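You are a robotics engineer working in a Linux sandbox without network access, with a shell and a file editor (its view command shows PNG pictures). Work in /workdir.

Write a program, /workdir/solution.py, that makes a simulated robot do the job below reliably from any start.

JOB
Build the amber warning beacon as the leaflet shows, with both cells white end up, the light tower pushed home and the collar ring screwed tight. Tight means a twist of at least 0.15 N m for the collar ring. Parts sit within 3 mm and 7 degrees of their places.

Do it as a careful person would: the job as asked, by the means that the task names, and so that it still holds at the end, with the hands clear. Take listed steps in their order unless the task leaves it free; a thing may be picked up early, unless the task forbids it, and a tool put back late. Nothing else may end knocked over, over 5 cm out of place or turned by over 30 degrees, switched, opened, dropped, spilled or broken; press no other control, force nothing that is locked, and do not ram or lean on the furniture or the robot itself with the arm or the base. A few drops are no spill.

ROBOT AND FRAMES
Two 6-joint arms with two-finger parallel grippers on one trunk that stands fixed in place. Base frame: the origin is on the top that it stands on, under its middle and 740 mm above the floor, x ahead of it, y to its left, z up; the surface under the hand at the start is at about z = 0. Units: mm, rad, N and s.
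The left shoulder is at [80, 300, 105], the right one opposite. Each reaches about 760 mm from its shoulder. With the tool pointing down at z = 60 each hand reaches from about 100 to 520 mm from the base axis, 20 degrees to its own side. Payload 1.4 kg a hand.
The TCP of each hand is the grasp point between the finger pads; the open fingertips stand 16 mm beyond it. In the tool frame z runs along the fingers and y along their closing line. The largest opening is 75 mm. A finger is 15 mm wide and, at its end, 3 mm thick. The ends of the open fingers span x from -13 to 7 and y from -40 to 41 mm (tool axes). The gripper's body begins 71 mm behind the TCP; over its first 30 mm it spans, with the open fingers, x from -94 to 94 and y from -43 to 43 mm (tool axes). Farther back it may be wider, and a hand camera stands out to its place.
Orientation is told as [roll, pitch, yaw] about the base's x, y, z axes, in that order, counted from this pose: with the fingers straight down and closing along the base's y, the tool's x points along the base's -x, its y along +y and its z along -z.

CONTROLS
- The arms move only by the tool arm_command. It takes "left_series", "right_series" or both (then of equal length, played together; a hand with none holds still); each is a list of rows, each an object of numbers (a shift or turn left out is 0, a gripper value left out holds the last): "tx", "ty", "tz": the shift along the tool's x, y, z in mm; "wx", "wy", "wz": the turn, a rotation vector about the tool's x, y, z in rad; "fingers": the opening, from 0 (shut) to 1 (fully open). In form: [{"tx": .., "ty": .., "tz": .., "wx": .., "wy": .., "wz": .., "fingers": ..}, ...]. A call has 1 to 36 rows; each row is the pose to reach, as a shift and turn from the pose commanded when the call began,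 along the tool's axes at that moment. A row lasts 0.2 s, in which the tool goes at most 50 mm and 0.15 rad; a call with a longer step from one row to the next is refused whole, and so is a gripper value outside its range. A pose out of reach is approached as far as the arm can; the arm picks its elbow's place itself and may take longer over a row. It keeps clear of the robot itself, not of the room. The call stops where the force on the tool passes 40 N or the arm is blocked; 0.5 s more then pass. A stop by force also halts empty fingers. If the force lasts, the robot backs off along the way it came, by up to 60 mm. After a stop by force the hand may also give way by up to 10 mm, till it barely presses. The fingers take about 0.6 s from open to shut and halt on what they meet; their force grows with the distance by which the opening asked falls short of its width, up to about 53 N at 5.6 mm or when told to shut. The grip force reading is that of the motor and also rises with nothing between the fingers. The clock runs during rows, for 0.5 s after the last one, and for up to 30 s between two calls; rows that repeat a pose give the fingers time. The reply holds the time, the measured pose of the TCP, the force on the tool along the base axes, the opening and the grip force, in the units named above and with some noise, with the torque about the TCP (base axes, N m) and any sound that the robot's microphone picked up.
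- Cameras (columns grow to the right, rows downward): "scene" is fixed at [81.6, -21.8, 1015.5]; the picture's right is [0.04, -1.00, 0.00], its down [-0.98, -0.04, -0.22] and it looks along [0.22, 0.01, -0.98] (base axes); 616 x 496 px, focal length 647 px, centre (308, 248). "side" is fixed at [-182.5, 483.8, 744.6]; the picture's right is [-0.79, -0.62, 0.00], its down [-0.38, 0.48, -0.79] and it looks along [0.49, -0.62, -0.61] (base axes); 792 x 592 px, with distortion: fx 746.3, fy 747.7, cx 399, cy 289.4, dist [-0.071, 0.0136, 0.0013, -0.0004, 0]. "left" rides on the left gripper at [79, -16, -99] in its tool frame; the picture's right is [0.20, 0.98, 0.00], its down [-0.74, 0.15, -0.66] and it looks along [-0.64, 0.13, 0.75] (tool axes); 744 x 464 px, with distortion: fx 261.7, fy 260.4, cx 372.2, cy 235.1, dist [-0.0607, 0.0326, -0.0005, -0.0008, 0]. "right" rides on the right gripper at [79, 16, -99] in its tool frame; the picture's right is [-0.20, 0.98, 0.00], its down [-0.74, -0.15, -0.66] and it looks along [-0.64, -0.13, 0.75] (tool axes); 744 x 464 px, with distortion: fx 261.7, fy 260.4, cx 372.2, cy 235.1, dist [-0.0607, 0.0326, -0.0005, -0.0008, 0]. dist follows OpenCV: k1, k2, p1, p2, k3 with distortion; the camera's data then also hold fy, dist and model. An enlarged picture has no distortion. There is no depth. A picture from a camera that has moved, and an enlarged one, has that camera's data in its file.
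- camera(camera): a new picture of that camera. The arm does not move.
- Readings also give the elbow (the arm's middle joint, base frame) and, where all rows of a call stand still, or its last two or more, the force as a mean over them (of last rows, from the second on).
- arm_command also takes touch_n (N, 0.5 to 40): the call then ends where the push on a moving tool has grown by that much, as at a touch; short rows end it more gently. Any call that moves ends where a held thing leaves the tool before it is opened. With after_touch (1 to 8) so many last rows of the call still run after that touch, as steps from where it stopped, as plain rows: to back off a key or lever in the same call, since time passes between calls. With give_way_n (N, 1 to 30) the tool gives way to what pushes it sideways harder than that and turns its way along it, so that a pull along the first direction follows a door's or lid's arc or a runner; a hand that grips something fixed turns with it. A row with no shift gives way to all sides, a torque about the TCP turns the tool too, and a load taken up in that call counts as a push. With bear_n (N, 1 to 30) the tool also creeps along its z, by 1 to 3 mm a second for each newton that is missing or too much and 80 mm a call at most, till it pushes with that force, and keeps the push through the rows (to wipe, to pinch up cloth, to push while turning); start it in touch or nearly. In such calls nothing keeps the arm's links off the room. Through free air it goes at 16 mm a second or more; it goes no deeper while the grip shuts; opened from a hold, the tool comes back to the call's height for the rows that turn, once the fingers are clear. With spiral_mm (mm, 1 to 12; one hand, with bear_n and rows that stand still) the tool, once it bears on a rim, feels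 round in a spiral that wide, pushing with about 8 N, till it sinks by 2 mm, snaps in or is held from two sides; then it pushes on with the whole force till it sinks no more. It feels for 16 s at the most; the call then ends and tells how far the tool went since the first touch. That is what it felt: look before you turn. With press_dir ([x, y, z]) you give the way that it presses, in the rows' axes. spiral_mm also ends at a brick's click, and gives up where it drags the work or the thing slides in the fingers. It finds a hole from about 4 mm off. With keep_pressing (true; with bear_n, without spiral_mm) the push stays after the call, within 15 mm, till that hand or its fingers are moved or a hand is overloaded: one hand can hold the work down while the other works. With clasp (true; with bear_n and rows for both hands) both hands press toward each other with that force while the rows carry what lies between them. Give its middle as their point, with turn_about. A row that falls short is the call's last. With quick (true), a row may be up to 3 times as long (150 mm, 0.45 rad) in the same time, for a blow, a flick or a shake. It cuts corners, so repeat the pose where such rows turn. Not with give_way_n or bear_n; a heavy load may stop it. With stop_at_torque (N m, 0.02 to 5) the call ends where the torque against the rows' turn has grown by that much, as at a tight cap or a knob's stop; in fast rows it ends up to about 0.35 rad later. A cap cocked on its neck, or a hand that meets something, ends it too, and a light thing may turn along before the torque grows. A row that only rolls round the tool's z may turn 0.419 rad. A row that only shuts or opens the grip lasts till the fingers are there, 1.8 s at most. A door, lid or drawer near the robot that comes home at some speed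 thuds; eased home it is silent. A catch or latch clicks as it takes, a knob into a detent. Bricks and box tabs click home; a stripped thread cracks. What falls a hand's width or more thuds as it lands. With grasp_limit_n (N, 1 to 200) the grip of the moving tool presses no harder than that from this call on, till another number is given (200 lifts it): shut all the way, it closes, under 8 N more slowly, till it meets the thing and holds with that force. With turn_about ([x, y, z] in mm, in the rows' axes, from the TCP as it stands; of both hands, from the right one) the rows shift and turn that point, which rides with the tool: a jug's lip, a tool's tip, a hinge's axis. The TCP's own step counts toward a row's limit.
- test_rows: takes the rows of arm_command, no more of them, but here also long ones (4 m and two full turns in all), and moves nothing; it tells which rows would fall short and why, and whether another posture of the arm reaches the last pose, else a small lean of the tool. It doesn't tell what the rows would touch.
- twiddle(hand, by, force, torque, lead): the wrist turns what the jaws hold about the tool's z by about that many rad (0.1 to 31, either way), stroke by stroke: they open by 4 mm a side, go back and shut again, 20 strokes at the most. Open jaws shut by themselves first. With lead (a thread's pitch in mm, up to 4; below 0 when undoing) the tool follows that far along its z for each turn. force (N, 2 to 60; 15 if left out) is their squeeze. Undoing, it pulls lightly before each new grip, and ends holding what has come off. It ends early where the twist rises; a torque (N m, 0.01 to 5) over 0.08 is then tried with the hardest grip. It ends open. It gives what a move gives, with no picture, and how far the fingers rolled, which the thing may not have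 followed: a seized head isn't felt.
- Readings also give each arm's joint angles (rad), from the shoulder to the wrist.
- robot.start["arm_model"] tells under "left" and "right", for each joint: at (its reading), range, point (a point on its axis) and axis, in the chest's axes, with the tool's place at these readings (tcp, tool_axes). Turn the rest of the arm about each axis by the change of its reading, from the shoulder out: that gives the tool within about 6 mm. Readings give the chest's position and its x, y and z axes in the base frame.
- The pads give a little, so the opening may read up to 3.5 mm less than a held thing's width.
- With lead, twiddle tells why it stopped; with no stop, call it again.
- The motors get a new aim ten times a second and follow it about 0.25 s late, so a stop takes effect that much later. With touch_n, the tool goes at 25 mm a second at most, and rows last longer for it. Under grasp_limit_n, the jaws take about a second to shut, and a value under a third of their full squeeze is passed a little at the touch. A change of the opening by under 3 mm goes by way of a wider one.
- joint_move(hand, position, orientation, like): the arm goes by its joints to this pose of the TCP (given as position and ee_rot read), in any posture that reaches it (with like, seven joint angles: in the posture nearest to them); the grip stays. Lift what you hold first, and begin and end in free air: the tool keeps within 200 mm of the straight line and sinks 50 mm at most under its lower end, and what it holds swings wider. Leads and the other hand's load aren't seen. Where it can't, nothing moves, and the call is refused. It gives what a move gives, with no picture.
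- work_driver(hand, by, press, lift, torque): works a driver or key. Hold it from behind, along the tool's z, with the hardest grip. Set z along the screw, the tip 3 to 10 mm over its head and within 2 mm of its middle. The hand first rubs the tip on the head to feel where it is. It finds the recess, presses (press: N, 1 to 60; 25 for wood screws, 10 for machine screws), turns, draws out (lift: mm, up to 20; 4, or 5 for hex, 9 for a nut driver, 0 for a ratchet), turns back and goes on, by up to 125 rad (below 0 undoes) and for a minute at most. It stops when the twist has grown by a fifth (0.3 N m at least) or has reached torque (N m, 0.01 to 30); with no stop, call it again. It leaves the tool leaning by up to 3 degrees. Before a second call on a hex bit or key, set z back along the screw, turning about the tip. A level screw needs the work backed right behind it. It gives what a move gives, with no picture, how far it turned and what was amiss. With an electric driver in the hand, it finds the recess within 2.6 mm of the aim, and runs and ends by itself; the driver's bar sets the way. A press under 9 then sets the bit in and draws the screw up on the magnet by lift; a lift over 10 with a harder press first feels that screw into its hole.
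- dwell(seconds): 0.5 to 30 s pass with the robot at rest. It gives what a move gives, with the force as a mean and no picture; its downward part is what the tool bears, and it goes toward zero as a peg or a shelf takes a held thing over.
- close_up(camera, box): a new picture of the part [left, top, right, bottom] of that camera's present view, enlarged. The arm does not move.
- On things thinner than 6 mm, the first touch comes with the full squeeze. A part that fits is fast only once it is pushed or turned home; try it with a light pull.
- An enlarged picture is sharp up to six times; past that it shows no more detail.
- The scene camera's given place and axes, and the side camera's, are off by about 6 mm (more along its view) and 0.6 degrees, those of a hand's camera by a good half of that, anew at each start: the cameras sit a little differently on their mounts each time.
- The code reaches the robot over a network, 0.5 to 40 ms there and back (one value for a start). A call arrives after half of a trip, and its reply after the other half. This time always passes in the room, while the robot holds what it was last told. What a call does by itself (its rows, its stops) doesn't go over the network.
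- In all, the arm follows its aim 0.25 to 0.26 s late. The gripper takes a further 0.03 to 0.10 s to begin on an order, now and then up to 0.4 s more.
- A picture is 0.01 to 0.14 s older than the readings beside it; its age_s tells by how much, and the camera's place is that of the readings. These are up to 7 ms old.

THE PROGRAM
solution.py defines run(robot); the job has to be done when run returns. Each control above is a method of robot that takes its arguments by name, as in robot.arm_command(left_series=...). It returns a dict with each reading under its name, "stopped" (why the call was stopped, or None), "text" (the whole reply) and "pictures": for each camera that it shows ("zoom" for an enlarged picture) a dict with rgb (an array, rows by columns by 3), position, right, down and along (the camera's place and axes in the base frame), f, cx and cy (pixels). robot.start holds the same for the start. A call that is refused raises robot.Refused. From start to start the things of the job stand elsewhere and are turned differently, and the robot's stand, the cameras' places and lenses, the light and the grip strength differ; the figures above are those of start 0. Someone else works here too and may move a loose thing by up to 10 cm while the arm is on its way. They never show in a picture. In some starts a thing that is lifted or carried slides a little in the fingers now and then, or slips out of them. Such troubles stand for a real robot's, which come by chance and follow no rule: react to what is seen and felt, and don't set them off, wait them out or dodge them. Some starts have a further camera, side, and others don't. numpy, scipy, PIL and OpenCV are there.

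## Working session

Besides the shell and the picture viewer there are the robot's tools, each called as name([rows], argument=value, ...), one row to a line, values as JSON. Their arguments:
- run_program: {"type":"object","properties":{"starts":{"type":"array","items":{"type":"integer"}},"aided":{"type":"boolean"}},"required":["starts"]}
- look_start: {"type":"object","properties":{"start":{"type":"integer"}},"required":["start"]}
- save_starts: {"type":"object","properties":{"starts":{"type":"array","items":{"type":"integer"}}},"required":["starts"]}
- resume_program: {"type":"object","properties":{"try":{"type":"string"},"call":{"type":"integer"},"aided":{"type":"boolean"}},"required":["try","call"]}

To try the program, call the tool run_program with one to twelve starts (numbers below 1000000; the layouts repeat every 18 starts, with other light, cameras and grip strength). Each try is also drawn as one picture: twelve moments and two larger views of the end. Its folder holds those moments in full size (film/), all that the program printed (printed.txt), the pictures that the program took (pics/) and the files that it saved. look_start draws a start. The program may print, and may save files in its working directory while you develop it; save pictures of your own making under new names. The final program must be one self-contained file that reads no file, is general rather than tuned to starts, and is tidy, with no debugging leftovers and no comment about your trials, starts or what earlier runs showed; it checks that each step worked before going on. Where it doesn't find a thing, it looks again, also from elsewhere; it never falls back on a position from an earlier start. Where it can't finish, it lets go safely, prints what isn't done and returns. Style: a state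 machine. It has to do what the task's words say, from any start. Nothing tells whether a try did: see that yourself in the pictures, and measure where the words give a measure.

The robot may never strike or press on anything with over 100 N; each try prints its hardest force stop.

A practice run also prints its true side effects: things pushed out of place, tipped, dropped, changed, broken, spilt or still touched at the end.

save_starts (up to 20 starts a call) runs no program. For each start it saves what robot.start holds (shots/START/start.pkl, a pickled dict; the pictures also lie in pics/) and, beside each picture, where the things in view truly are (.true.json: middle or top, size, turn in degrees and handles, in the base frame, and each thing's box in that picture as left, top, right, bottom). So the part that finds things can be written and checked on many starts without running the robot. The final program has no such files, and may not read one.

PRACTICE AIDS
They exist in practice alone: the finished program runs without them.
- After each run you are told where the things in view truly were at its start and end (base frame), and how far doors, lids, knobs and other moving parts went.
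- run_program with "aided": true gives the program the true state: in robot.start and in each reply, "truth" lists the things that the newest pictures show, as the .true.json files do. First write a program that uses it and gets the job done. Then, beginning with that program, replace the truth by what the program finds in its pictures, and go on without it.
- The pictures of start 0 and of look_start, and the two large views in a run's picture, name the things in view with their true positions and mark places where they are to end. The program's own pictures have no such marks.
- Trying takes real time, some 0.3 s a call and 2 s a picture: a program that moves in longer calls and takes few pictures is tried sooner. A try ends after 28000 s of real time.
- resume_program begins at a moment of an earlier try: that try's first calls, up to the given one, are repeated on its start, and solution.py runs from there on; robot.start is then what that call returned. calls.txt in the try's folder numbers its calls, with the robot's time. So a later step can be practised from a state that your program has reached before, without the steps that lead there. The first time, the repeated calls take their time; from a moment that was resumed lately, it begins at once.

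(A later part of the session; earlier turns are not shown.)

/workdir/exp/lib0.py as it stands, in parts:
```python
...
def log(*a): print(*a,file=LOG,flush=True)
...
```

View /workdir/pics/m1.png

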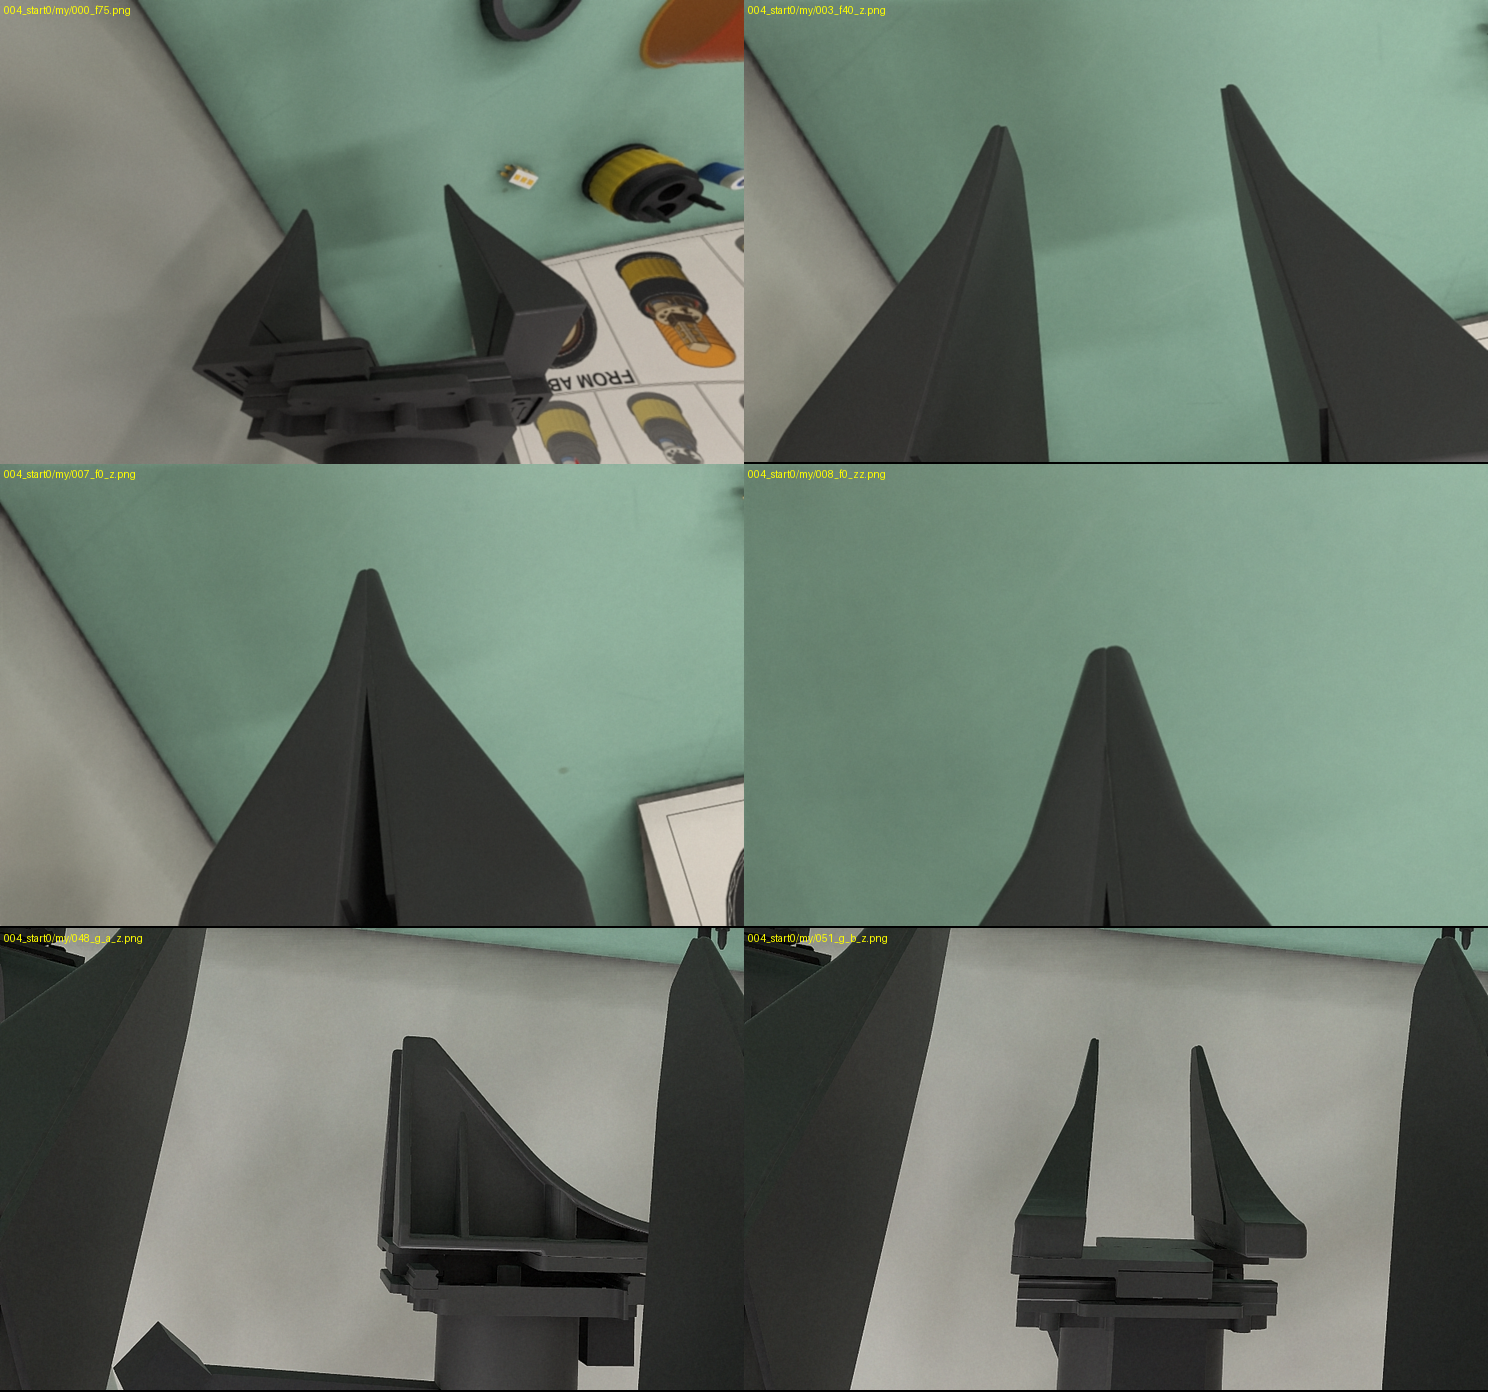

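View /workdir/pics/m2.png

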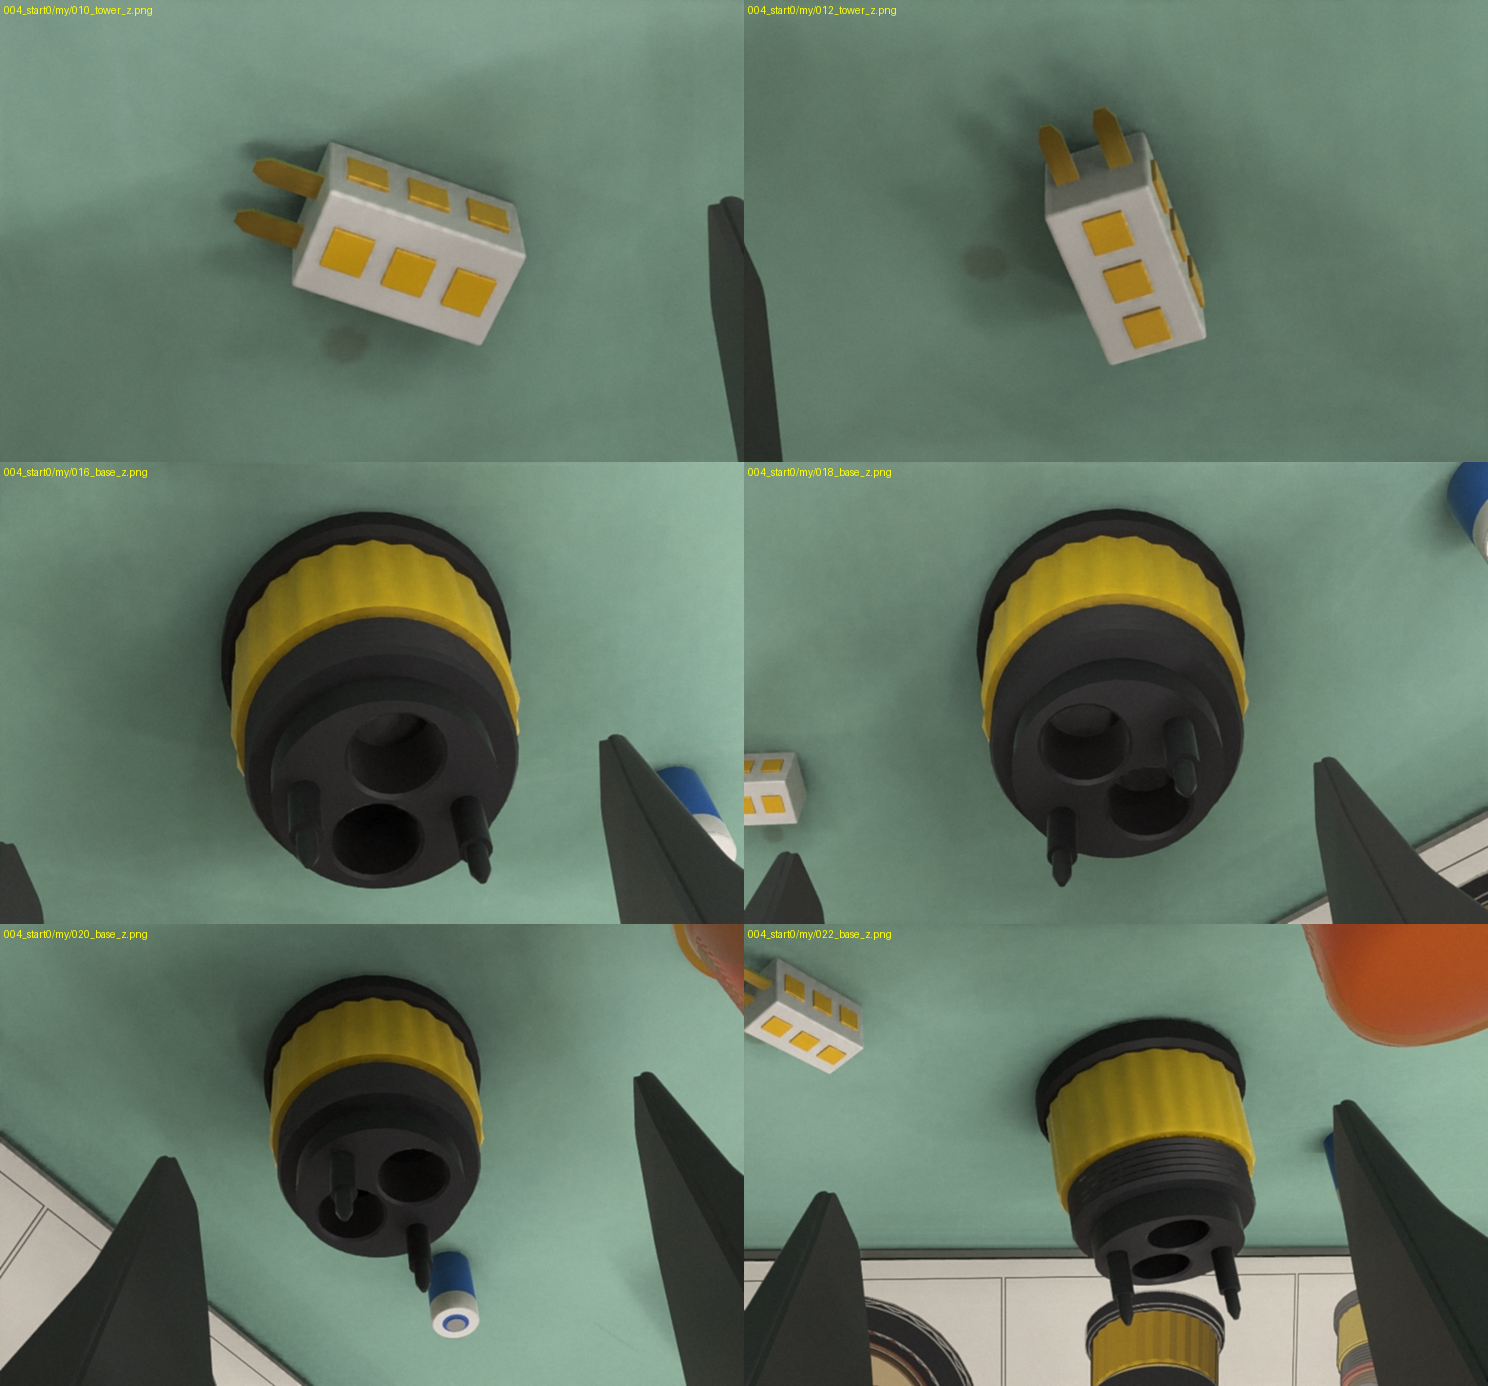

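View /workdir/pics/m3.png

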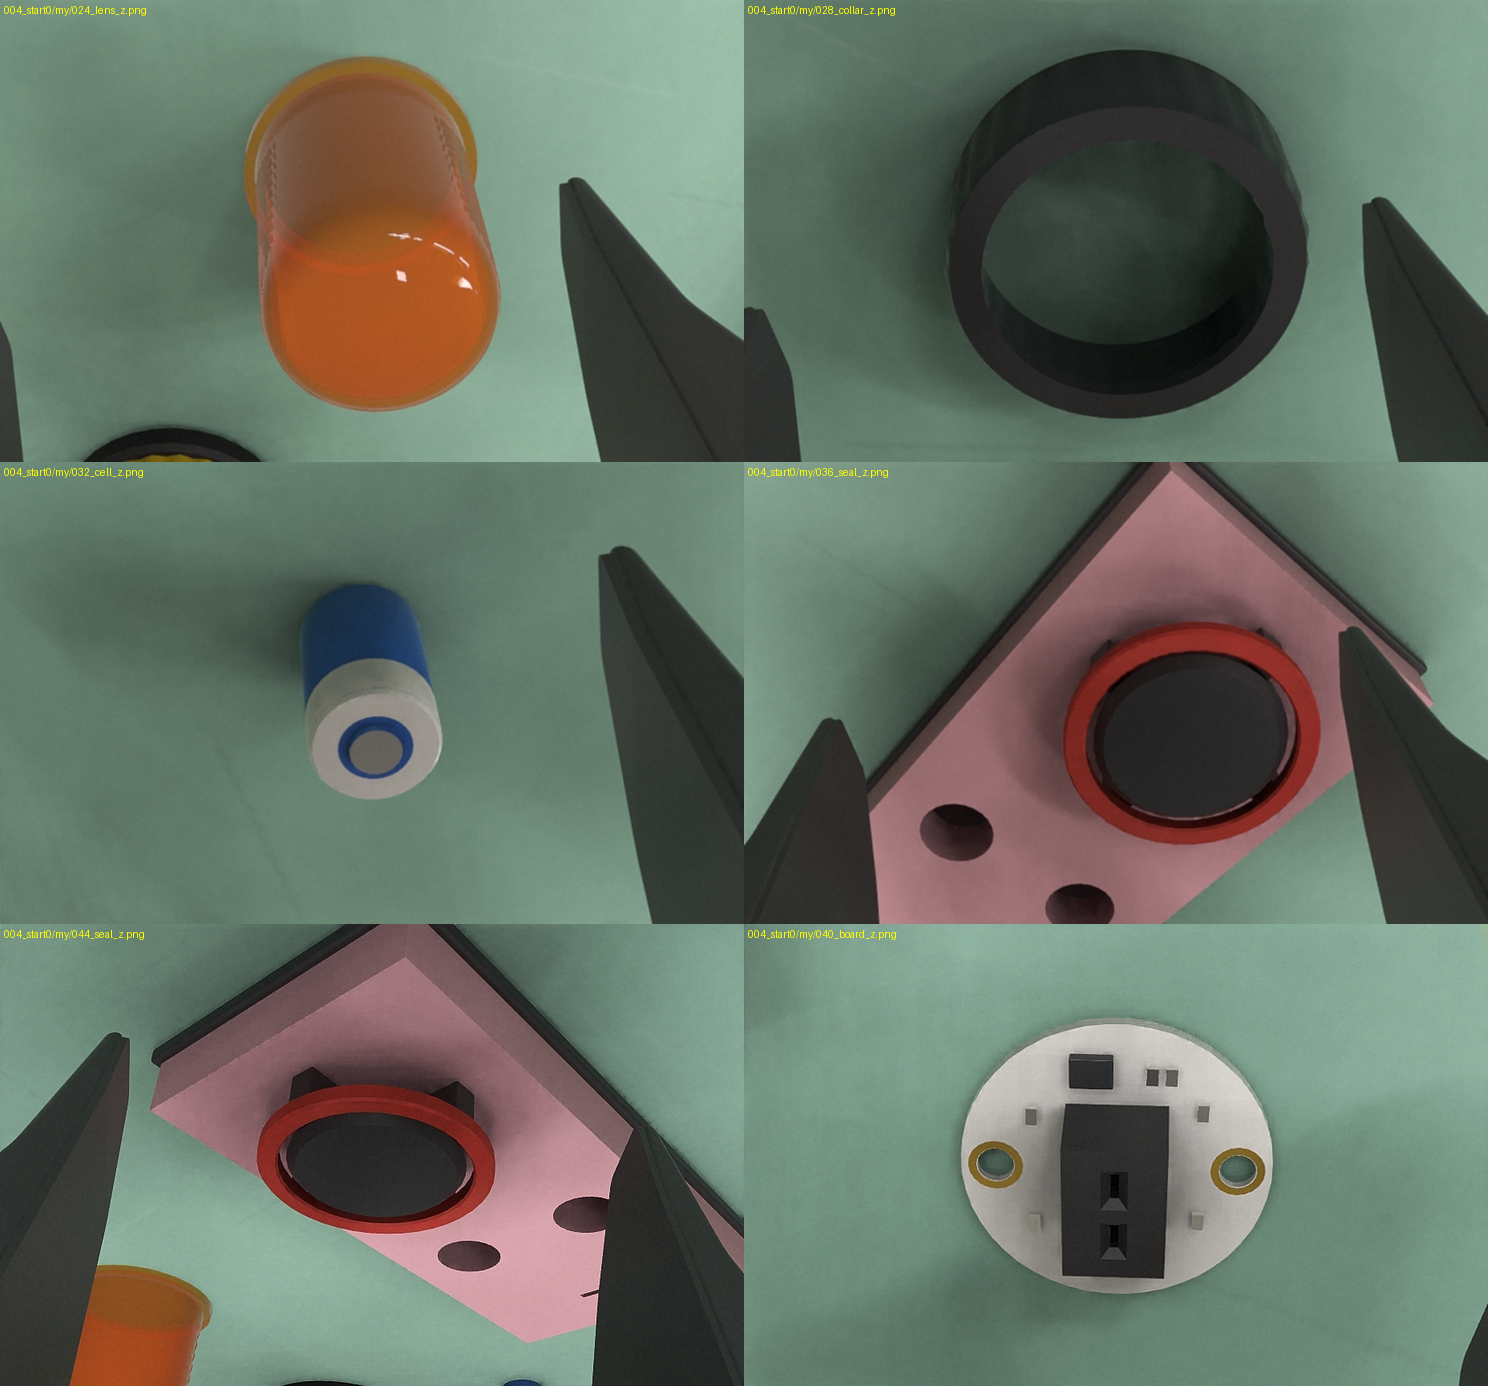

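```bash
cd /workdir
mkdir -p src && cat > src/00_head.py <<'E'
"""Builds the amber warning beacon: cells, flasher board, light tower, seal ring, lens and collar ring.

Parts are found in the fixed cameras and then measured in enlarged hand-camera pictures by fitting their
outlines. The same pictures calibrate each arm, whose readings are some degrees off. A state machine takes the
leaflet's steps in order, looks at the result of each one, and repeats what did not work.
Units: mm, rad, N. Poses are 4 x 4 matrices in the base frame.
"""
import itertools

import cv2
import numpy as np
from scipy import ndimage

UP = np.array([0.0, 0.0, 1.0])
DEG = np.pi / 180


class Setback(Exception):
    """A step did not work out; the state machine looks again and decides what to repeat."""


E
cat > src/05_geom.py <<'E'
# ---------------------------------------------------------------- geometry

def rot(vector):
    return cv2.Rodrigues(np.asarray(vector, float))[0]


def rotvec(matrix):
    return cv2.Rodrigues(np.ascontiguousarray(matrix[:3, :3]))[0].ravel()


def frame(position=(0, 0, 0), rotation=None):
    pose = np.eye(4)
    pose[:3, 3] = position
    if rotation is not None:
        pose[:3, :3] = rotation
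    return pose


def upright(position, yaw=0.0):
    return frame(position, rot(UP * yaw))


def inverse(pose):
    return frame(-pose[:3, :3].T @ pose[:3, 3], pose[:3, :3].T)


def apply(pose, points):
    return np.asarray(points, float) @ pose[:3, :3].T + pose[:3, 3]


def shifted(pose, shift):
    return frame(pose[:3, 3] + shift, pose[:3, :3])


def nudged(pose, twist):
    """The pose shifted by twist[:3] and turned about its own origin by twist[3:], both in base axes."""
    return frame(pose[:3, 3] + twist[:3], rot(twist[3:]) @ pose[:3, :3])


def twist_to(start, end):
    return np.r_[end[:3, 3] - start[:3, 3], rotvec(end[:3, :3] @ start[:3, :3].T)]


def unit(vectors):
    vectors = np.asarray(vectors, float)
    return vectors / np.maximum(np.linalg.norm(vectors, axis=-1, keepdims=True), 1e-9)


def norm(vector):
    return float(np.linalg.norm(vector))


def wrapped(angle, period=2 * np.pi):
    return (angle + period / 2) % period - period / 2


def yaw_of(pose):
    return float(np.arctan2(pose[1, 0] - pose[0, 1], pose[0, 0] + pose[1, 1]))


def tilt_of(pose):
    return float(np.arccos(np.clip(pose[2, 2], -1, 1)))


def orthonormal(matrix):
    u, _, v = np.linalg.svd(matrix)
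    return u @ v


E
cat > src/10_shapes.py <<'E'
# ---------------------------------------------------------------- shapes

# What tells the two sides of an edge apart: weights on the logarithms of red, green and blue.
CUES = {
    "dark": (-0.5, -0.5, -0.5),
    "faint": (-1.5, -1.5, -1.5),
    "light": (0.5, 0.5, 0.5),
    "white": (3.0, -2.0, 0.5),
    "yellow": (0.5, 0.5, -1.0),
    "blue": (-1.0, 0.0, 1.0),
    "red": (1.5, -1.5, 0.0),
    "amber": (1.5, -0.5, -1.0),
}
SIDES = {"in": (-1, 0), "out": (1, 0), "up": (0, 1), "down": (0, -1)}


class Rim:
    """A level circle. Its cue colour lies to `side`; `arc` may keep only the half near to or far from the eye."""

    def __init__(self, radius, z, cue, side="in", arc=None, at=(0, 0)):
        self.radius, self.centre, self.cue, self.side, self.arc = radius, np.array([*at, z], float), cue, side, arc
        self.count = int(np.clip(2 * np.pi * radius / 1.4, 16, 90))

    def sample(self, eye):
        angles = (np.arange(self.count) + 0.5) * 2 * np.pi / self.count
        radial = np.stack([np.cos(angles), np.sin(angles), 0 * angles], 1)
        points = self.centre + self.radius * radial
        facing = (unit(eye - points) * radial).sum(1)
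        keep = {None: np.ones(self.count, bool), "near": facing > 0.08, "far": facing < 0.0}[self.arc]
        outward, upward = SIDES[self.side]
        return points, np.cross(UP, radial), outward * radial + upward * UP, keep


class Flank:
    """The two outlines of an upright cylinder or cone, from (radius, z) `low` to `high`."""

    def __init__(self, low, high, cue, at=(0, 0)):
        self.low, self.high, self.cue, self.at = low, high, cue, np.array([*at, 0], float)
        self.count = int(np.clip(abs(high[1] - low[1]) / 1.4, 2, 24))

    def sample(self, eye):
        (r0, z0), (r1, z1) = self.low, self.high
        slope = (r1 - r0) / (z1 - z0)
        away = eye - self.at
        cosine = (r0 + slope * (away[2] - z0)) / max(np.hypot(*away[:2]), 1e-6)
        angles = np.arctan2(away[1], away[0]) + np.repeat([-1, 1], self.count) * np.arccos(np.clip(cosine, -1, 1))
        radial = np.stack([np.cos(angles), np.sin(angles), 0 * angles], 1)
        heights = np.tile((np.arange(self.count) + 0.5) / self.count, 2)[:, None] * (z1 - z0)
        points = self.at + (r0 + slope * heights) * radial + (z0 + heights) * UP
        return points, unit(UP + slope * radial), -radial, np.full(len(points), abs(cosine) < 0.95)


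class Line:
    """A straight edge with its cue colour toward `side`; it counts only where the eye sees the face `shown`
    and does not see the face `hidden` (both are outward normals)."""

    def __init__(self, start, end, cue, side, shown=None, hidden=None):
        self.start, self.end, self.side = np.array(start, float), np.array(end, float), np.array(side, float)
        self.cue, self.shown, self.hidden = cue, shown, hidden
        self.count = int(np.clip(norm(self.end - self.start) / 1.4, 2, 24))

    def sample(self, eye):
        along = self.end - self.start
        points = self.start + (np.arange(self.count)[:, None] + 0.5) / self.count * along
        sight = unit(eye - self.start - along / 2)
        keep = ((self.shown is None or sight @ self.shown > 0.15)
                and (self.hidden is None or sight @ self.hidden < 0.02))
        ones = np.ones((self.count, 1))
        return points, ones * unit(along), ones * self.side, np.full(self.count, keep)


def outline(corners, cue, shown):
    """The edges of a flat polygon filled with the cue colour."""
    corners = np.array(corners, float)
    return [Line(a, b, cue, corners.mean(0) - (a + b) / 2, shown=np.array(shown, float))
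            for a, b in zip(corners, np.roll(corners, -1, 0))]


def box_outline(low, high, cue):
    """The edges of a box, each counted where it parts a face that is seen from one that is not."""
    bounds, axes, edges = np.array([low, high], float), np.eye(3), []
    for face, other in itertools.permutations(range(3), 2):
        along = 3 - face - other
        for i, j in itertools.product((0, 1), repeat=2):
            ends = np.zeros((2, 3))
            ends[:, face], ends[:, other], ends[:, along] = bounds[i, face], bounds[j, other], bounds[:, along]
            shown, hidden = (2 * i - 1) * axes[face], (2 * j - 1) * axes[other]
            edges.append(Line(*ends, cue, -hidden, shown, hidden))
    return edges


class Tube:
    """An upright solid of revolution with straight walls."""

    def __init__(self, radius, z0, z1, bore=0.0, at=(0, 0)):
        self.radius, self.z0, self.z1, self.bore, self.at = radius, z0, z1, bore, at

    def distance(self, points):
        r = np.hypot(points[..., 0] - self.at[0], points[..., 1] - self.at[1])
        sideways = np.maximum(r - self.radius, self.bore - r) if self.bore else r - self.radius
        return np.maximum(sideways, np.maximum(self.z0 - points[..., 2], points[..., 2] - self.z1))


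class Box:
    def __init__(self, low, high):
        self.low, self.high = np.array(low, float), np.array(high, float)

    def distance(self, points):
        return np.maximum(self.low - points, points - self.high).max(-1)


class Shape:
    """The edges by which a thing is recognised and the solids that it fills."""

    def __init__(self, edges, solids, clear=False):
        self.edges, self.solids, self.clear = edges, solids, clear
        self.cues = np.concatenate([[list(CUES).index(edge.cue)] * len(edge.sample(UP)[0]) for edge in edges] or [[]])
        self.cues = self.cues.astype(int)

    def distance(self, points):
        return np.min([solid.distance(points) for solid in self.solids], 0)

    def sample(self, eye):
        return [np.concatenate(column) for column in zip(*(edge.sample(eye) for edge in self.edges))]


E
cat > src/20_vision.py <<'E'
# ---------------------------------------------------------------- pictures and fitting

RAY_STEPS = np.r_[np.arange(0.6, 6, 0.6), np.arange(6, 30, 1.5), np.arange(30, 120, 3.0)]
CUE_WEIGHTS = np.array(list(CUES.values()), np.float32)


def camera_pose(picture):
    axes = np.array([picture["right"], picture["down"], picture["along"]], float).T
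    return frame(picture["position"], orthonormal(axes))


class View:
    """A picture with the pose of its camera and the things, as (shape, pose), that may hide others in it."""

    def __init__(self, picture, pose=None, screens=()):
        self.rgb = picture["rgb"].astype(np.float32)
        self.logs = np.log(cv2.GaussianBlur(self.rgb, (0, 0), 1.0) + 12)
        self.size = np.array(self.rgb.shape[1::-1])
        self.pose = camera_pose(picture) if pose is None else pose
        self.focal = np.array([picture["f"], picture.get("fy", picture["f"])], float)
        self.centre = np.array([picture["cx"], picture["cy"]], float) - 0.5
        self.dist = np.array(picture.get("dist", np.zeros(5)), float)
        self.screens = list(screens)

    @property
    def eye(self):
        return self.pose[:3, 3]

    def project(self, points):
        local = apply(inverse(self.pose), points)
        flat = np.clip(local[..., :2] / np.maximum(local[..., 2:], 1e-3), -3, 3)
        square = (flat ** 2).sum(-1, keepdims=True)
        return flat * (1 + self.dist[0] * square + self.dist[1] * square ** 2) * self.focal + self.centre

    def on_plane(self, pixels, z):
        seen = flat = (np.asarray(pixels, float) - self.centre) / self.focal
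        for _ in range(6):
            square = (flat ** 2).sum(-1, keepdims=True)
            flat = seen / (1 + self.dist[0] * square + self.dist[1] * square ** 2)
        rays = np.concatenate([flat, np.ones_like(flat[..., :1])], -1) @ self.pose[:3, :3].T
        return self.eye + rays * (z - self.eye[2]) / np.minimum(rays[..., 2:], -1e-3)

    def scale(self, point):
        """Pixels per mm at a point."""
        return self.focal[0] / max(apply(inverse(self.pose), point)[2], 1.0)

    def holds(self, pixels, margin=3):
        return ((pixels > margin) & (pixels < self.size - 1 - margin)).all(-1)

    def hidden(self, points, screens):
        rays = points[:, None] + RAY_STEPS[:, None] * unit(self.eye - points)[:, None]
        covered = np.zeros(len(points), bool)
        for shape, pose in screens:
            if not shape.clear:
                covered |= (shape.distance(apply(inverse(pose), rays)) < -0.12).any(1)
        return covered

    def read(self, image, pixels):
        pixels = pixels.astype(np.float32)
        return cv2.remap(image, pixels[..., 0], pixels[..., 1], cv2.INTER_LINEAR, borderMode=cv2.BORDER_REPLICATE)


class Trace:
    """The points of a shape's edges that a view shows, with their places and normals in the picture."""

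    def __init__(self, view, shape, pose, chosen=None):
        points, tangents, sides, keep = shape.sample(apply(inverse(pose), view.eye))
        points = apply(pose, points)
        if chosen is None:
            chosen = np.flatnonzero(keep)
            chosen = chosen[~view.hidden(points[chosen], [(shape, pose)] + view.screens)]
        self.chosen, self.points, self.cues = chosen, points[chosen], shape.cues[chosen]
        self.pixels = view.project(self.points)
        ahead = unit(view.project(self.points + 0.1 * tangents[chosen] @ pose[:3, :3].T) - self.pixels)
        inward = view.project(self.points + 0.1 * unit(sides[chosen]) @ pose[:3, :3].T) - self.pixels
        normals = ahead[:, ::-1] * [1, -1]
        self.normals = normals * np.sign((normals * inward).sum(1))[:, None]


def find_edges(view, trace, reach):
    """For each traced point: how far along its normal the picture's edge lies, and how strong that edge is."""
    half = int(np.ceil(reach)) + 4
    offsets = np.arange(-half, half + 1)
    along = trace.normals[:, ::-1] * [1, -1]
    pixels = trace.pixels[:, None] + offsets[:, None] * trace.normals[:, None]
    colours = np.mean([view.read(view.rgb, pixels + k * along[:, None]) for k in (-2, -1, 0, 1, 2)], 0)
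    signal = (np.log(colours + 12) * CUE_WEIGHTS[trace.cues][:, None]).sum(-1)
    rise = 3 * ndimage.gaussian_filter1d(signal, 1.2, axis=1, order=1, mode="nearest")
    peaks = (rise >= np.roll(rise, 1, 1)) & (rise >= np.roll(rise, -1, 1)) & (np.abs(offsets) <= half - 4)
    merit = np.where(peaks, np.tanh(rise / 0.4), -1) * np.exp(-(offsets / reach) ** 2)
    best, rows = merit.argmax(1).clip(4, 2 * half - 4), np.arange(len(merit))
    window = colours[rows[:, None], best[:, None] + np.arange(-4, 5)]
    step = window[:, 6] - window[:, 2]
    slopes = np.maximum((np.diff(window, axis=1) * step[:, None]).sum(-1), 0) ** 2
    slopes *= [0.2, 0.8, 1, 1, 1, 1, 0.8, 0.2]
    fine = (slopes * np.arange(-3.5, 4)).sum(1) / np.maximum(slopes.sum(1), 1e-6)
    strength = np.where(merit[rows, best] > 0, rise[rows, best], 0) * view.holds(trace.pixels)
    return offsets[best] + fine, strength


class Fit:
    """A fitted pose, the share of edge points that were met, and the pose's information matrix."""

    def __init__(self, pose, quality=0.0, count=0, information=None):
        self.pose, self.quality, self.count = pose, quality, count
        self.information = np.zeros((6, 6)) if information is None else information


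def fit(view, shape, pose, spread, reach=2.0):
    """Draws a shape's edges onto those of the picture. `spread` tells how well the pose is known: six
    deviations (shift and turn, base axes) or their covariance; `reach` is the first search range in mm."""
    spread = np.asarray(spread, float)
    prior = np.diag(1 / spread ** 2) if spread.ndim == 1 else np.linalg.inv(spread)
    scale, start, chosen = view.scale(pose[:3, 3]), pose, None
    ranges = np.geomspace(max(reach * scale, 2.5), max(0.3 * scale, 2.0), 7)
    for turn, span in enumerate(ranges):
        trace = Trace(view, shape, pose, None if turn in (0, 3) else chosen)
        chosen = trace.chosen
        if len(chosen) < 8:
            return Fit(start)
        gaps, strength = find_edges(view, trace, span)
        arms = trace.points - pose[:3, 3]
        moves = [np.broadcast_to(axis, arms.shape) for axis in np.eye(3)] + [np.cross(axis, arms) for axis in np.eye(3)]
        jacobian = np.stack([((view.project(trace.points + 1e-3 * move) - trace.pixels) * trace.normals).sum(1) / 1e-3
                             for move in moves], 1)
        trust = np.clip((strength - 0.05) / 0.25, 0, 1)
        twist, drift = np.zeros(6), twist_to(start, pose)
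        for width in np.geomspace(span, max(span / 4, 0.9), 5):
            weights = trust / (1 + ((gaps - jacobian @ twist) / width) ** 2) ** 2 / (2 * width) ** 2
            information = (jacobian.T * weights) @ jacobian
            twist = np.linalg.solve(information + prior, (jacobian.T * weights) @ gaps - prior @ drift)
        pose = nudged(pose, twist)
    met = (np.abs(gaps - jacobian @ twist) < max(0.22 * scale, 1.2)) & (strength > 0.12)
    shown = view.holds(trace.pixels)
    return Fit(pose, met.sum() / max(shown.sum(), 0.5 * len(shown)), int(met.sum()), information)


def search(view, shape, pose, radius, grain=1.5):
    """Slides a shape over the picture, by up to `radius` mm on the level; gives the best score and pose."""
    trace = Trace(view, shape, pose)
    if len(trace.chosen) < 8:
        return -1.0, pose
    centre = trace.points.mean(0)
    scale = view.scale(centre)
    gap = max(grain * scale * 0.8, 1.0)
    steps = np.arange(-np.ceil(radius / grain), np.ceil(radius / grain) + 1) * grain
    shifts = np.array([(x, y, 0) for x in steps for y in steps if np.hypot(x, y) <= radius + 1e-6])
    slides = view.project(centre + shifts) - view.project(centre)
    some = slice(None, None, max(1, len(trace.chosen) // 110))
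    pixels, normals = trace.pixels[some] + slides[:, None], gap * trace.normals[some]
    contrast = view.read(view.logs, pixels + normals) - view.read(view.logs, pixels - normals)
    scores = (np.tanh((contrast * CUE_WEIGHTS[trace.cues[some]]).sum(-1) / 0.5) * view.holds(pixels)).mean(1)
    return float(scores.max()), shifted(pose, shifts[scores.argmax()])


E
cat > exp/shapes_p.py <<'E'
# parametric shapes for offline measurement
P0=dict(
 base=dict(rf=29.5,zf=6,ry=27,zy=32,rt=25,zt=46,rn=20,zn=53,wx=8.6,rw=7.8,py=14,rp=2.5,zp=65,rq=1.6,zq=71,ztip=74,ryt=26.3),
 cell=dict(r=7.3,zw=19,zt=26,ri=4.2,rb=3,zb=27),
 board=dict(r=18,t=1.6,sx=8.5,sy=6,h=12,py=14,rg=3.1,rh=2.1),
 tower=dict(a=6,h=23,l=2.5,lo=0.5,z1=4.5,dz=7,px=3.1,pw=1.4,pl=9),
 seal=dict(ro=25,ri=21,h=4),
 collar=dict(ro=29.5,rl=23.5,ri=25.5,h=20),
 lens=dict(rf=25,hf=3,r0=22.5,r1=21,z1=55,r2=19,z2=60))
def mk(name,p):
    class O: pass
    o=O(); o.__dict__.update(p); p=o
    if name=='base':
        e=[Rim(p.rf,0,'dark','up','near'),Rim(p.rf,p.zf,'dark','in','far'),Flank((p.rf,0),(p.rf,p.zf),'dark'),
           Rim(p.ry,p.zf,'yellow','up','near'),Flank((p.ry,p.zf),(p.ry,p.zy),'yellow'),Rim(p.rt,p.zy,'yellow','out','near'),
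           Flank((p.rt,p.zy),(p.rt,p.zt),'dark'),Rim(p.rt,p.zt,'dark','in','far'),Rim(p.rn,p.zn,'dark','in','far'),
           Rim(p.rn,p.zn,'faint','down','near'),Rim(p.rn,p.zt,'faint','up','near')]
        s=[Tube(p.rf,0,p.zf),Tube(p.ry,0,p.zy),Tube(p.rt,0,p.zt),Tube(p.rn,0,p.zn)]
        for k in (-1,1):
            at=(0,k*p.py)
            e+=[Rim(p.rw,p.zn,'faint','in',at=(k*p.wx,0)),Flank((p.rp,p.zn),(p.rp,p.zp),'faint',at),Flank((p.rq,p.zp),(p.rq,p.zq),'dark',at),Flank((p.rq,p.zq),(0.4,p.ztip),'dark',at)]
            s+=[Tube(p.rp,0,p.zp,at=at),Tube(p.rq,0,p.zq,at=at)]
        return Shape(e,s)
    if name=='cell':
        return Shape([Rim(p.r,0,'blue','up','near'),Flank((p.r,0),(p.r,p.zw),'blue'),Rim(p.r,p.zw,'blue','down','near'),Flank((p.r,p.zw),(p.r,p.zt),'white'),
            Rim(p.r,p.zt,'white','in','far'),Rim(p.ri,p.zt,'blue','in'),Rim(p.rb,p.zb,'blue','out')],[Tube(p.r,0,p.zt),Tube(p.rb,0,p.zb)])
    if name=='board':
        e=[Rim(p.r,p.t,'white','in')]+box_outline((-p.sx,-p.sy,p.t),(p.sx,p.sy,p.h),'dark')
        for k in(-1,1): e+=[Rim(p.rg,p.t,'yellow','in',at=(0,k*p.py)),Rim(p.rh,p.t,'yellow','out',at=(0,k*p.py))]
        return Shape(e,[Tube(p.r,0,p.t),Box((-p.sx,-p.sy,0),(p.sx,p.sy,p.h))])
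    if name=='tower':
        e=box_outline((-p.a,-p.a,0),(p.a,p.a,p.h),'white')
        for k in range(4):
            R=rot(UP*k*np.pi/2)
            for i in range(3):
                z=p.z1+i*p.dz
                e+=outline(np.array([(p.a+p.lo,-p.l,z-p.l),(p.a+p.lo,p.l,z-p.l),(p.a+p.lo,p.l,z+p.l),(p.a+p.lo,-p.l,z+p.l)])@R.T,'yellow',R[:,0])
        for k in(-1,1):
            for j in (-1,1): e.append(Line((k*p.px+j*p.pw,0,0),(k*p.px+j*p.pw,0,-p.pl+2),'yellow',(-j,0,0)))
            e.append(Line((k*p.px-.4,0,-p.pl),(k*p.px+.4,0,-p.pl),'yellow',(0,0,1)))
        return Shape(e,[Box((-p.a,-p.a,0),(p.a,p.a,p.h))])
    if name=='seal':
        return Shape([Rim(p.ro,0,'red','up','near'),Rim(p.ro,p.h,'red','in','far'),Rim(p.ri,p.h,'red','out','near'),Rim(p.ri,p.h,'light','out','far'),Rim(p.ri,0,'red','up','far')],[Tube(p.ro,0,p.h,p.ri)])
    if name=='collar':
        return Shape([Rim(p.ro,0,'dark','up','near'),Flank((p.ro,0),(p.ro,p.h),'dark'),Rim(p.ro,p.h,'dark','in','far'),Rim(p.rl,p.h,'dark','out','near'),Rim(p.ri,0,'dark','up','far'),Rim(p.rl,p.h,'red','out','far'),Rim(p.ro,p.h,'red','in','near')],[Tube(p.ro,0,p.h,p.ri),Tube(p.ro,p.h-3,p.h,p.rl)])
    if name=='lens':
        return Shape([Rim(p.rf,0,'amber','up','near'),Flank((p.r0,p.hf+6),(p.r1,p.z1),'amber'),Rim(p.r2,p.z2,'amber','in','far'),Flank((p.r1,p.z1),(p.r2,p.z2),'amber')],[Tube(p.rf,0,p.hf),Tube(p.r1,0,p.z1)])
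E
cat > exp/common.py <<'E'
import sys,os,glob,pickle,json,time
from PIL import Image
for f in sorted(glob.glob('/workdir/src/[0-8]*.py')): exec(compile(open(f).read(),f,'exec'))
np.set_printoptions(precision=2,suppress=True,linewidth=200)
def load(run):
    R=pickle.load(open(f'{run}/rec.pkl','rb'))
    for r in R: r['pic']=dict(r['cam'],rgb=np.array(Image.open(f"{run}/{r['file']}").convert('RGB')))
    return R
def draw(view,items,gamma=0.7,text=None):
    im=(255*(view.rgb/255)**gamma).astype(np.uint8).copy()
    for shape,pose in items:
        t=Trace(view,shape,pose)
        if not len(t.chosen): continue
        sc=view.scale(pose[:3,3]); g,s=find_edges(view,t,max(.3*sc,2))
        for p,gg,ss in zip(t.pixels,g,s):
            ok=abs(gg)<max(.22*sc,1.2) and ss>.12
            cv2.circle(im,tuple(int(round(v*16)) for v in p),18,(0,255,0) if ok else (255,0,255),-1,cv2.LINE_AA,4)
    if text: cv2.putText(im,text,(4,im.shape[0]-8),0,.5,(255,255,0),1,cv2.LINE_AA)
    return im
def sheet(ims,out,cols=2,w=None):
    if w: ims=[cv2.resize(i,(w,int(i.shape[0]*w/i.shape[1])),interpolation=cv2.INTER_AREA) for i in ims]
    H=max(i.shape[0] for i in ims);W=max(i.shape[1] for i in ims); M=np.zeros((H*((len(ims)+cols-1)//cols),W*cols,3),np.uint8)
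    for k,i in enumerate(ims): M[k//cols*H:k//cols*H+i.shape[0],k%cols*W:k%cols*W+i.shape[1]]=i
    Image.fromarray(M).save(out)
E
cat > exp/measure.py <<'E'
exec(open('/workdir/exp/common.py').read()); exec(open('/workdir/exp/shapes_p.py').read())
from scipy.optimize import least_squares
R=load('/workdir/runs/004_start0')
lay=lambda yaw: rot(UP*yaw)@rot([np.pi/2,0,0])
TR=dict(base=upright([424,-110,0],5*DEG),cell=upright([162,-1,0]),board=upright([424,112,0],-21*DEG),seal=upright([268,46,25]),collar=upright([260,-204,0]),lens=upright([313,-100,0]))
Rt=lay(144*DEG); TR['tower']=frame(np.array([394,-206,6.5])-Rt@[0,0,7],Rt)
FIX=dict(base=['rf'],cell=['zb'],board=['r'],tower=['a'],seal=['ro'],collar=['ro'],lens=['rf'])
try: PP=json.load(open('/workdir/exp/params.json'))
except: PP={}
name=sys.argv[1]; p=dict(P0[name]); p.update(PP.get(name,{})); 
for a in sys.argv[2:]:
    k,v=a.split('='); p[k]=float(v)
V=[View(r['pic']) for r in R if r['name']==name+'_z']
sh=mk(name,p); poses=[]
for v in V:
    best=None
    for dz in (-10,-5,0,5,10,15):
      for flip in ((0,np.pi) if name=='tower' else (0,)):
        T=TR[name].copy(); 
        if flip: T=frame([394,-206,0])@upright([0,0,0],flip)@frame([-394,206,0])@T
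        s,T=search(v,sh,shifted(T,[0,0,dz]),40,2)
        f=fit(v,sh,T,[20,20,20,.1,.1,.1],2.5); f=fit(v,sh,f.pose,[20,20,20,.1,.1,.1],1.5)
        if best is None or f.count>best.count: best=f
    poses.append(best.pose); print(best.quality,best.count)
keys=[k for k in p if k not in FIX[name]]
for it,span in enumerate((1.5,1.2,1,.8,.6,.4,.3,.3)):
    sh=mk(name,p); obs=[]; cnt=[e.count for e in sh.edges]
    for v,T in zip(V,poses):
        t=Trace(v,sh,T); g,s=find_edges(v,t,max(2,span*v.scale(T[:3,3]))); ok=s>.1
        obs.append((t.chosen[ok],(t.pixels+g[:,None]*t.normals)[ok],t.normals[ok],np.clip(s[ok]/.3,0,1)))
    def res(x):
        q=dict(p); q.update(zip(keys,x[:len(keys)])); s2=mk(name,q); out=[]
        for e,c in zip(s2.edges,cnt): e.count=c
        for i,(v,T,(ch,px,n,w)) in enumerate(zip(V,poses,obs)):
            T2=nudged(T,x[len(keys)+6*i:][:6]*[1,1,1,.01,.01,.01]); P=s2.sample(apply(inverse(T2),v.eye))[0][ch]
            out.append(((v.project(apply(T2,P))-px)*n).sum(1)*w)
        return np.concatenate(out+[0.3*(x[:len(keys)]-[p[k] for k in keys]),0.05*x[len(keys):]])
    s=least_squares(res,np.r_[[p[k] for k in keys],np.zeros(6*len(V))],loss='cauchy',f_scale=max(.6,span*2),max_nfev=12)
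    p.update(zip(keys,map(float,s.x[:len(keys)]))); poses=[nudged(T,s.x[len(keys)+6*i:][:6]*[1,1,1,.01,.01,.01]) for i,T in enumerate(poses)]
print({k:round(v,2) for k,v in p.items()}); PP[name]=p; json.dump(PP,open('/workdir/exp/params.json','w'))
sh=mk(name,p); ims=[]
for v,T in zip(V,poses):
    t0=time.time(); f=fit(v,sh,T,[20,20,20,.1,.1,.1],1); tw=twist_to(TR[name],f.pose)
    print('q %.2f'%f.quality,f.count,tw[:3],tw[3:]/DEG,'sd',np.sqrt(np.diag(np.linalg.inv(f.information+1e-6*np.eye(6))))/[1,1,1,DEG,DEG,DEG],'%.2fs'%(time.time()-t0)); ims.append(draw(v,[(sh,f.pose)]))
sheet(ims,f'/workdir/pics/fit_{name}.png')
E
python3 exp/measure.py base
```

```text
0.4989293361884368 233
0.4642082429501085 214
0.5242290748898678 238
0.5364238410596026 243
{'rf': 29.5, 'zf': 7.94, 'ry': 27.09, 'zy': 32.98, 'rt': 24.63, 'zt': 44.6, 'rn': 19.94, 'zn': 52.5, 'wx': 9.12, 'rw': 7.7, 'py': 14.3, 'rp': 2.63, 'zp': 65.08, 'rq': 1.62, 'zq': 69.82, 'ztip': 73.07, 'ryt': 26.3}
q 0.69 306 [ 4.65 11.6   2.62] [ 0.69 -3.06  4.33] sd [0.1  0.08 0.19 0.09 0.11 0.42] 0.04s
q 0.72 314 [ 4.2  10.1   2.37] [ 0.61 -2.82  4.25] sd [0.11 0.08 0.21 0.1  0.11 0.35] 0.06s
q 0.72 317 [ 3.26 14.35  3.46] [ 1.1  -2.99  4.27] sd [0.11 0.15 0.25 0.16 0.12 0.33] 0.06s
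q 0.83 369 [ 5.52 12.15 12.72] [-0.93 -3.22  3.95] sd [0.28 0.17 0.19 0.15 0.2  0.71] 0.08s
```

View /workdir/pics/fit_base.png

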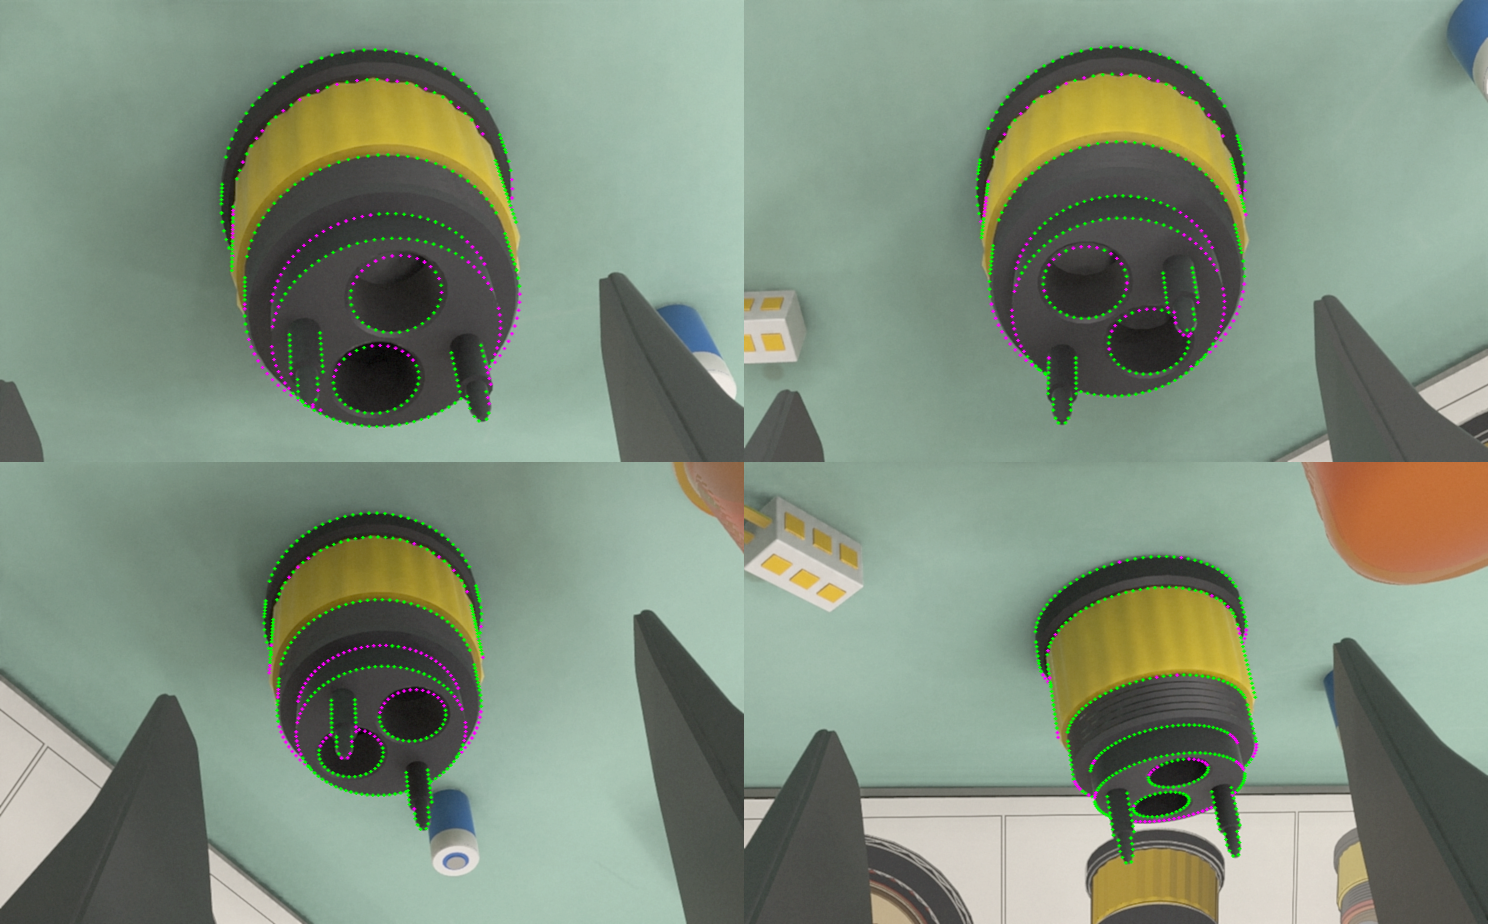

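```bash
cd /workdir && python3 - <<'E'
import cv2,numpy as np
from PIL import Image
a=np.array(Image.open('runs/004_start0/my/016_base_z.png').convert('RGB'))[140:440,210:540].astype(float)
b=np.array(Image.open('runs/004_start0/my/022_base_z.png').convert('RGB'))[140:440,260:590].astype(float)
c=np.array(Image.open('runs/002_start0/pics/004_zoom.png').convert('RGB'))[60:360,200:530].astype(float)
o=[cv2.resize(np.clip(x*3.2-30,0,255).astype(np.uint8),None,fx=1.9,fy=1.9,interpolation=cv2.INTER_CUBIC) for x in (a,b,c)]
Image.fromarray(np.hstack(o)).save('pics/m1.png')
E
```

```text
(no output)
```

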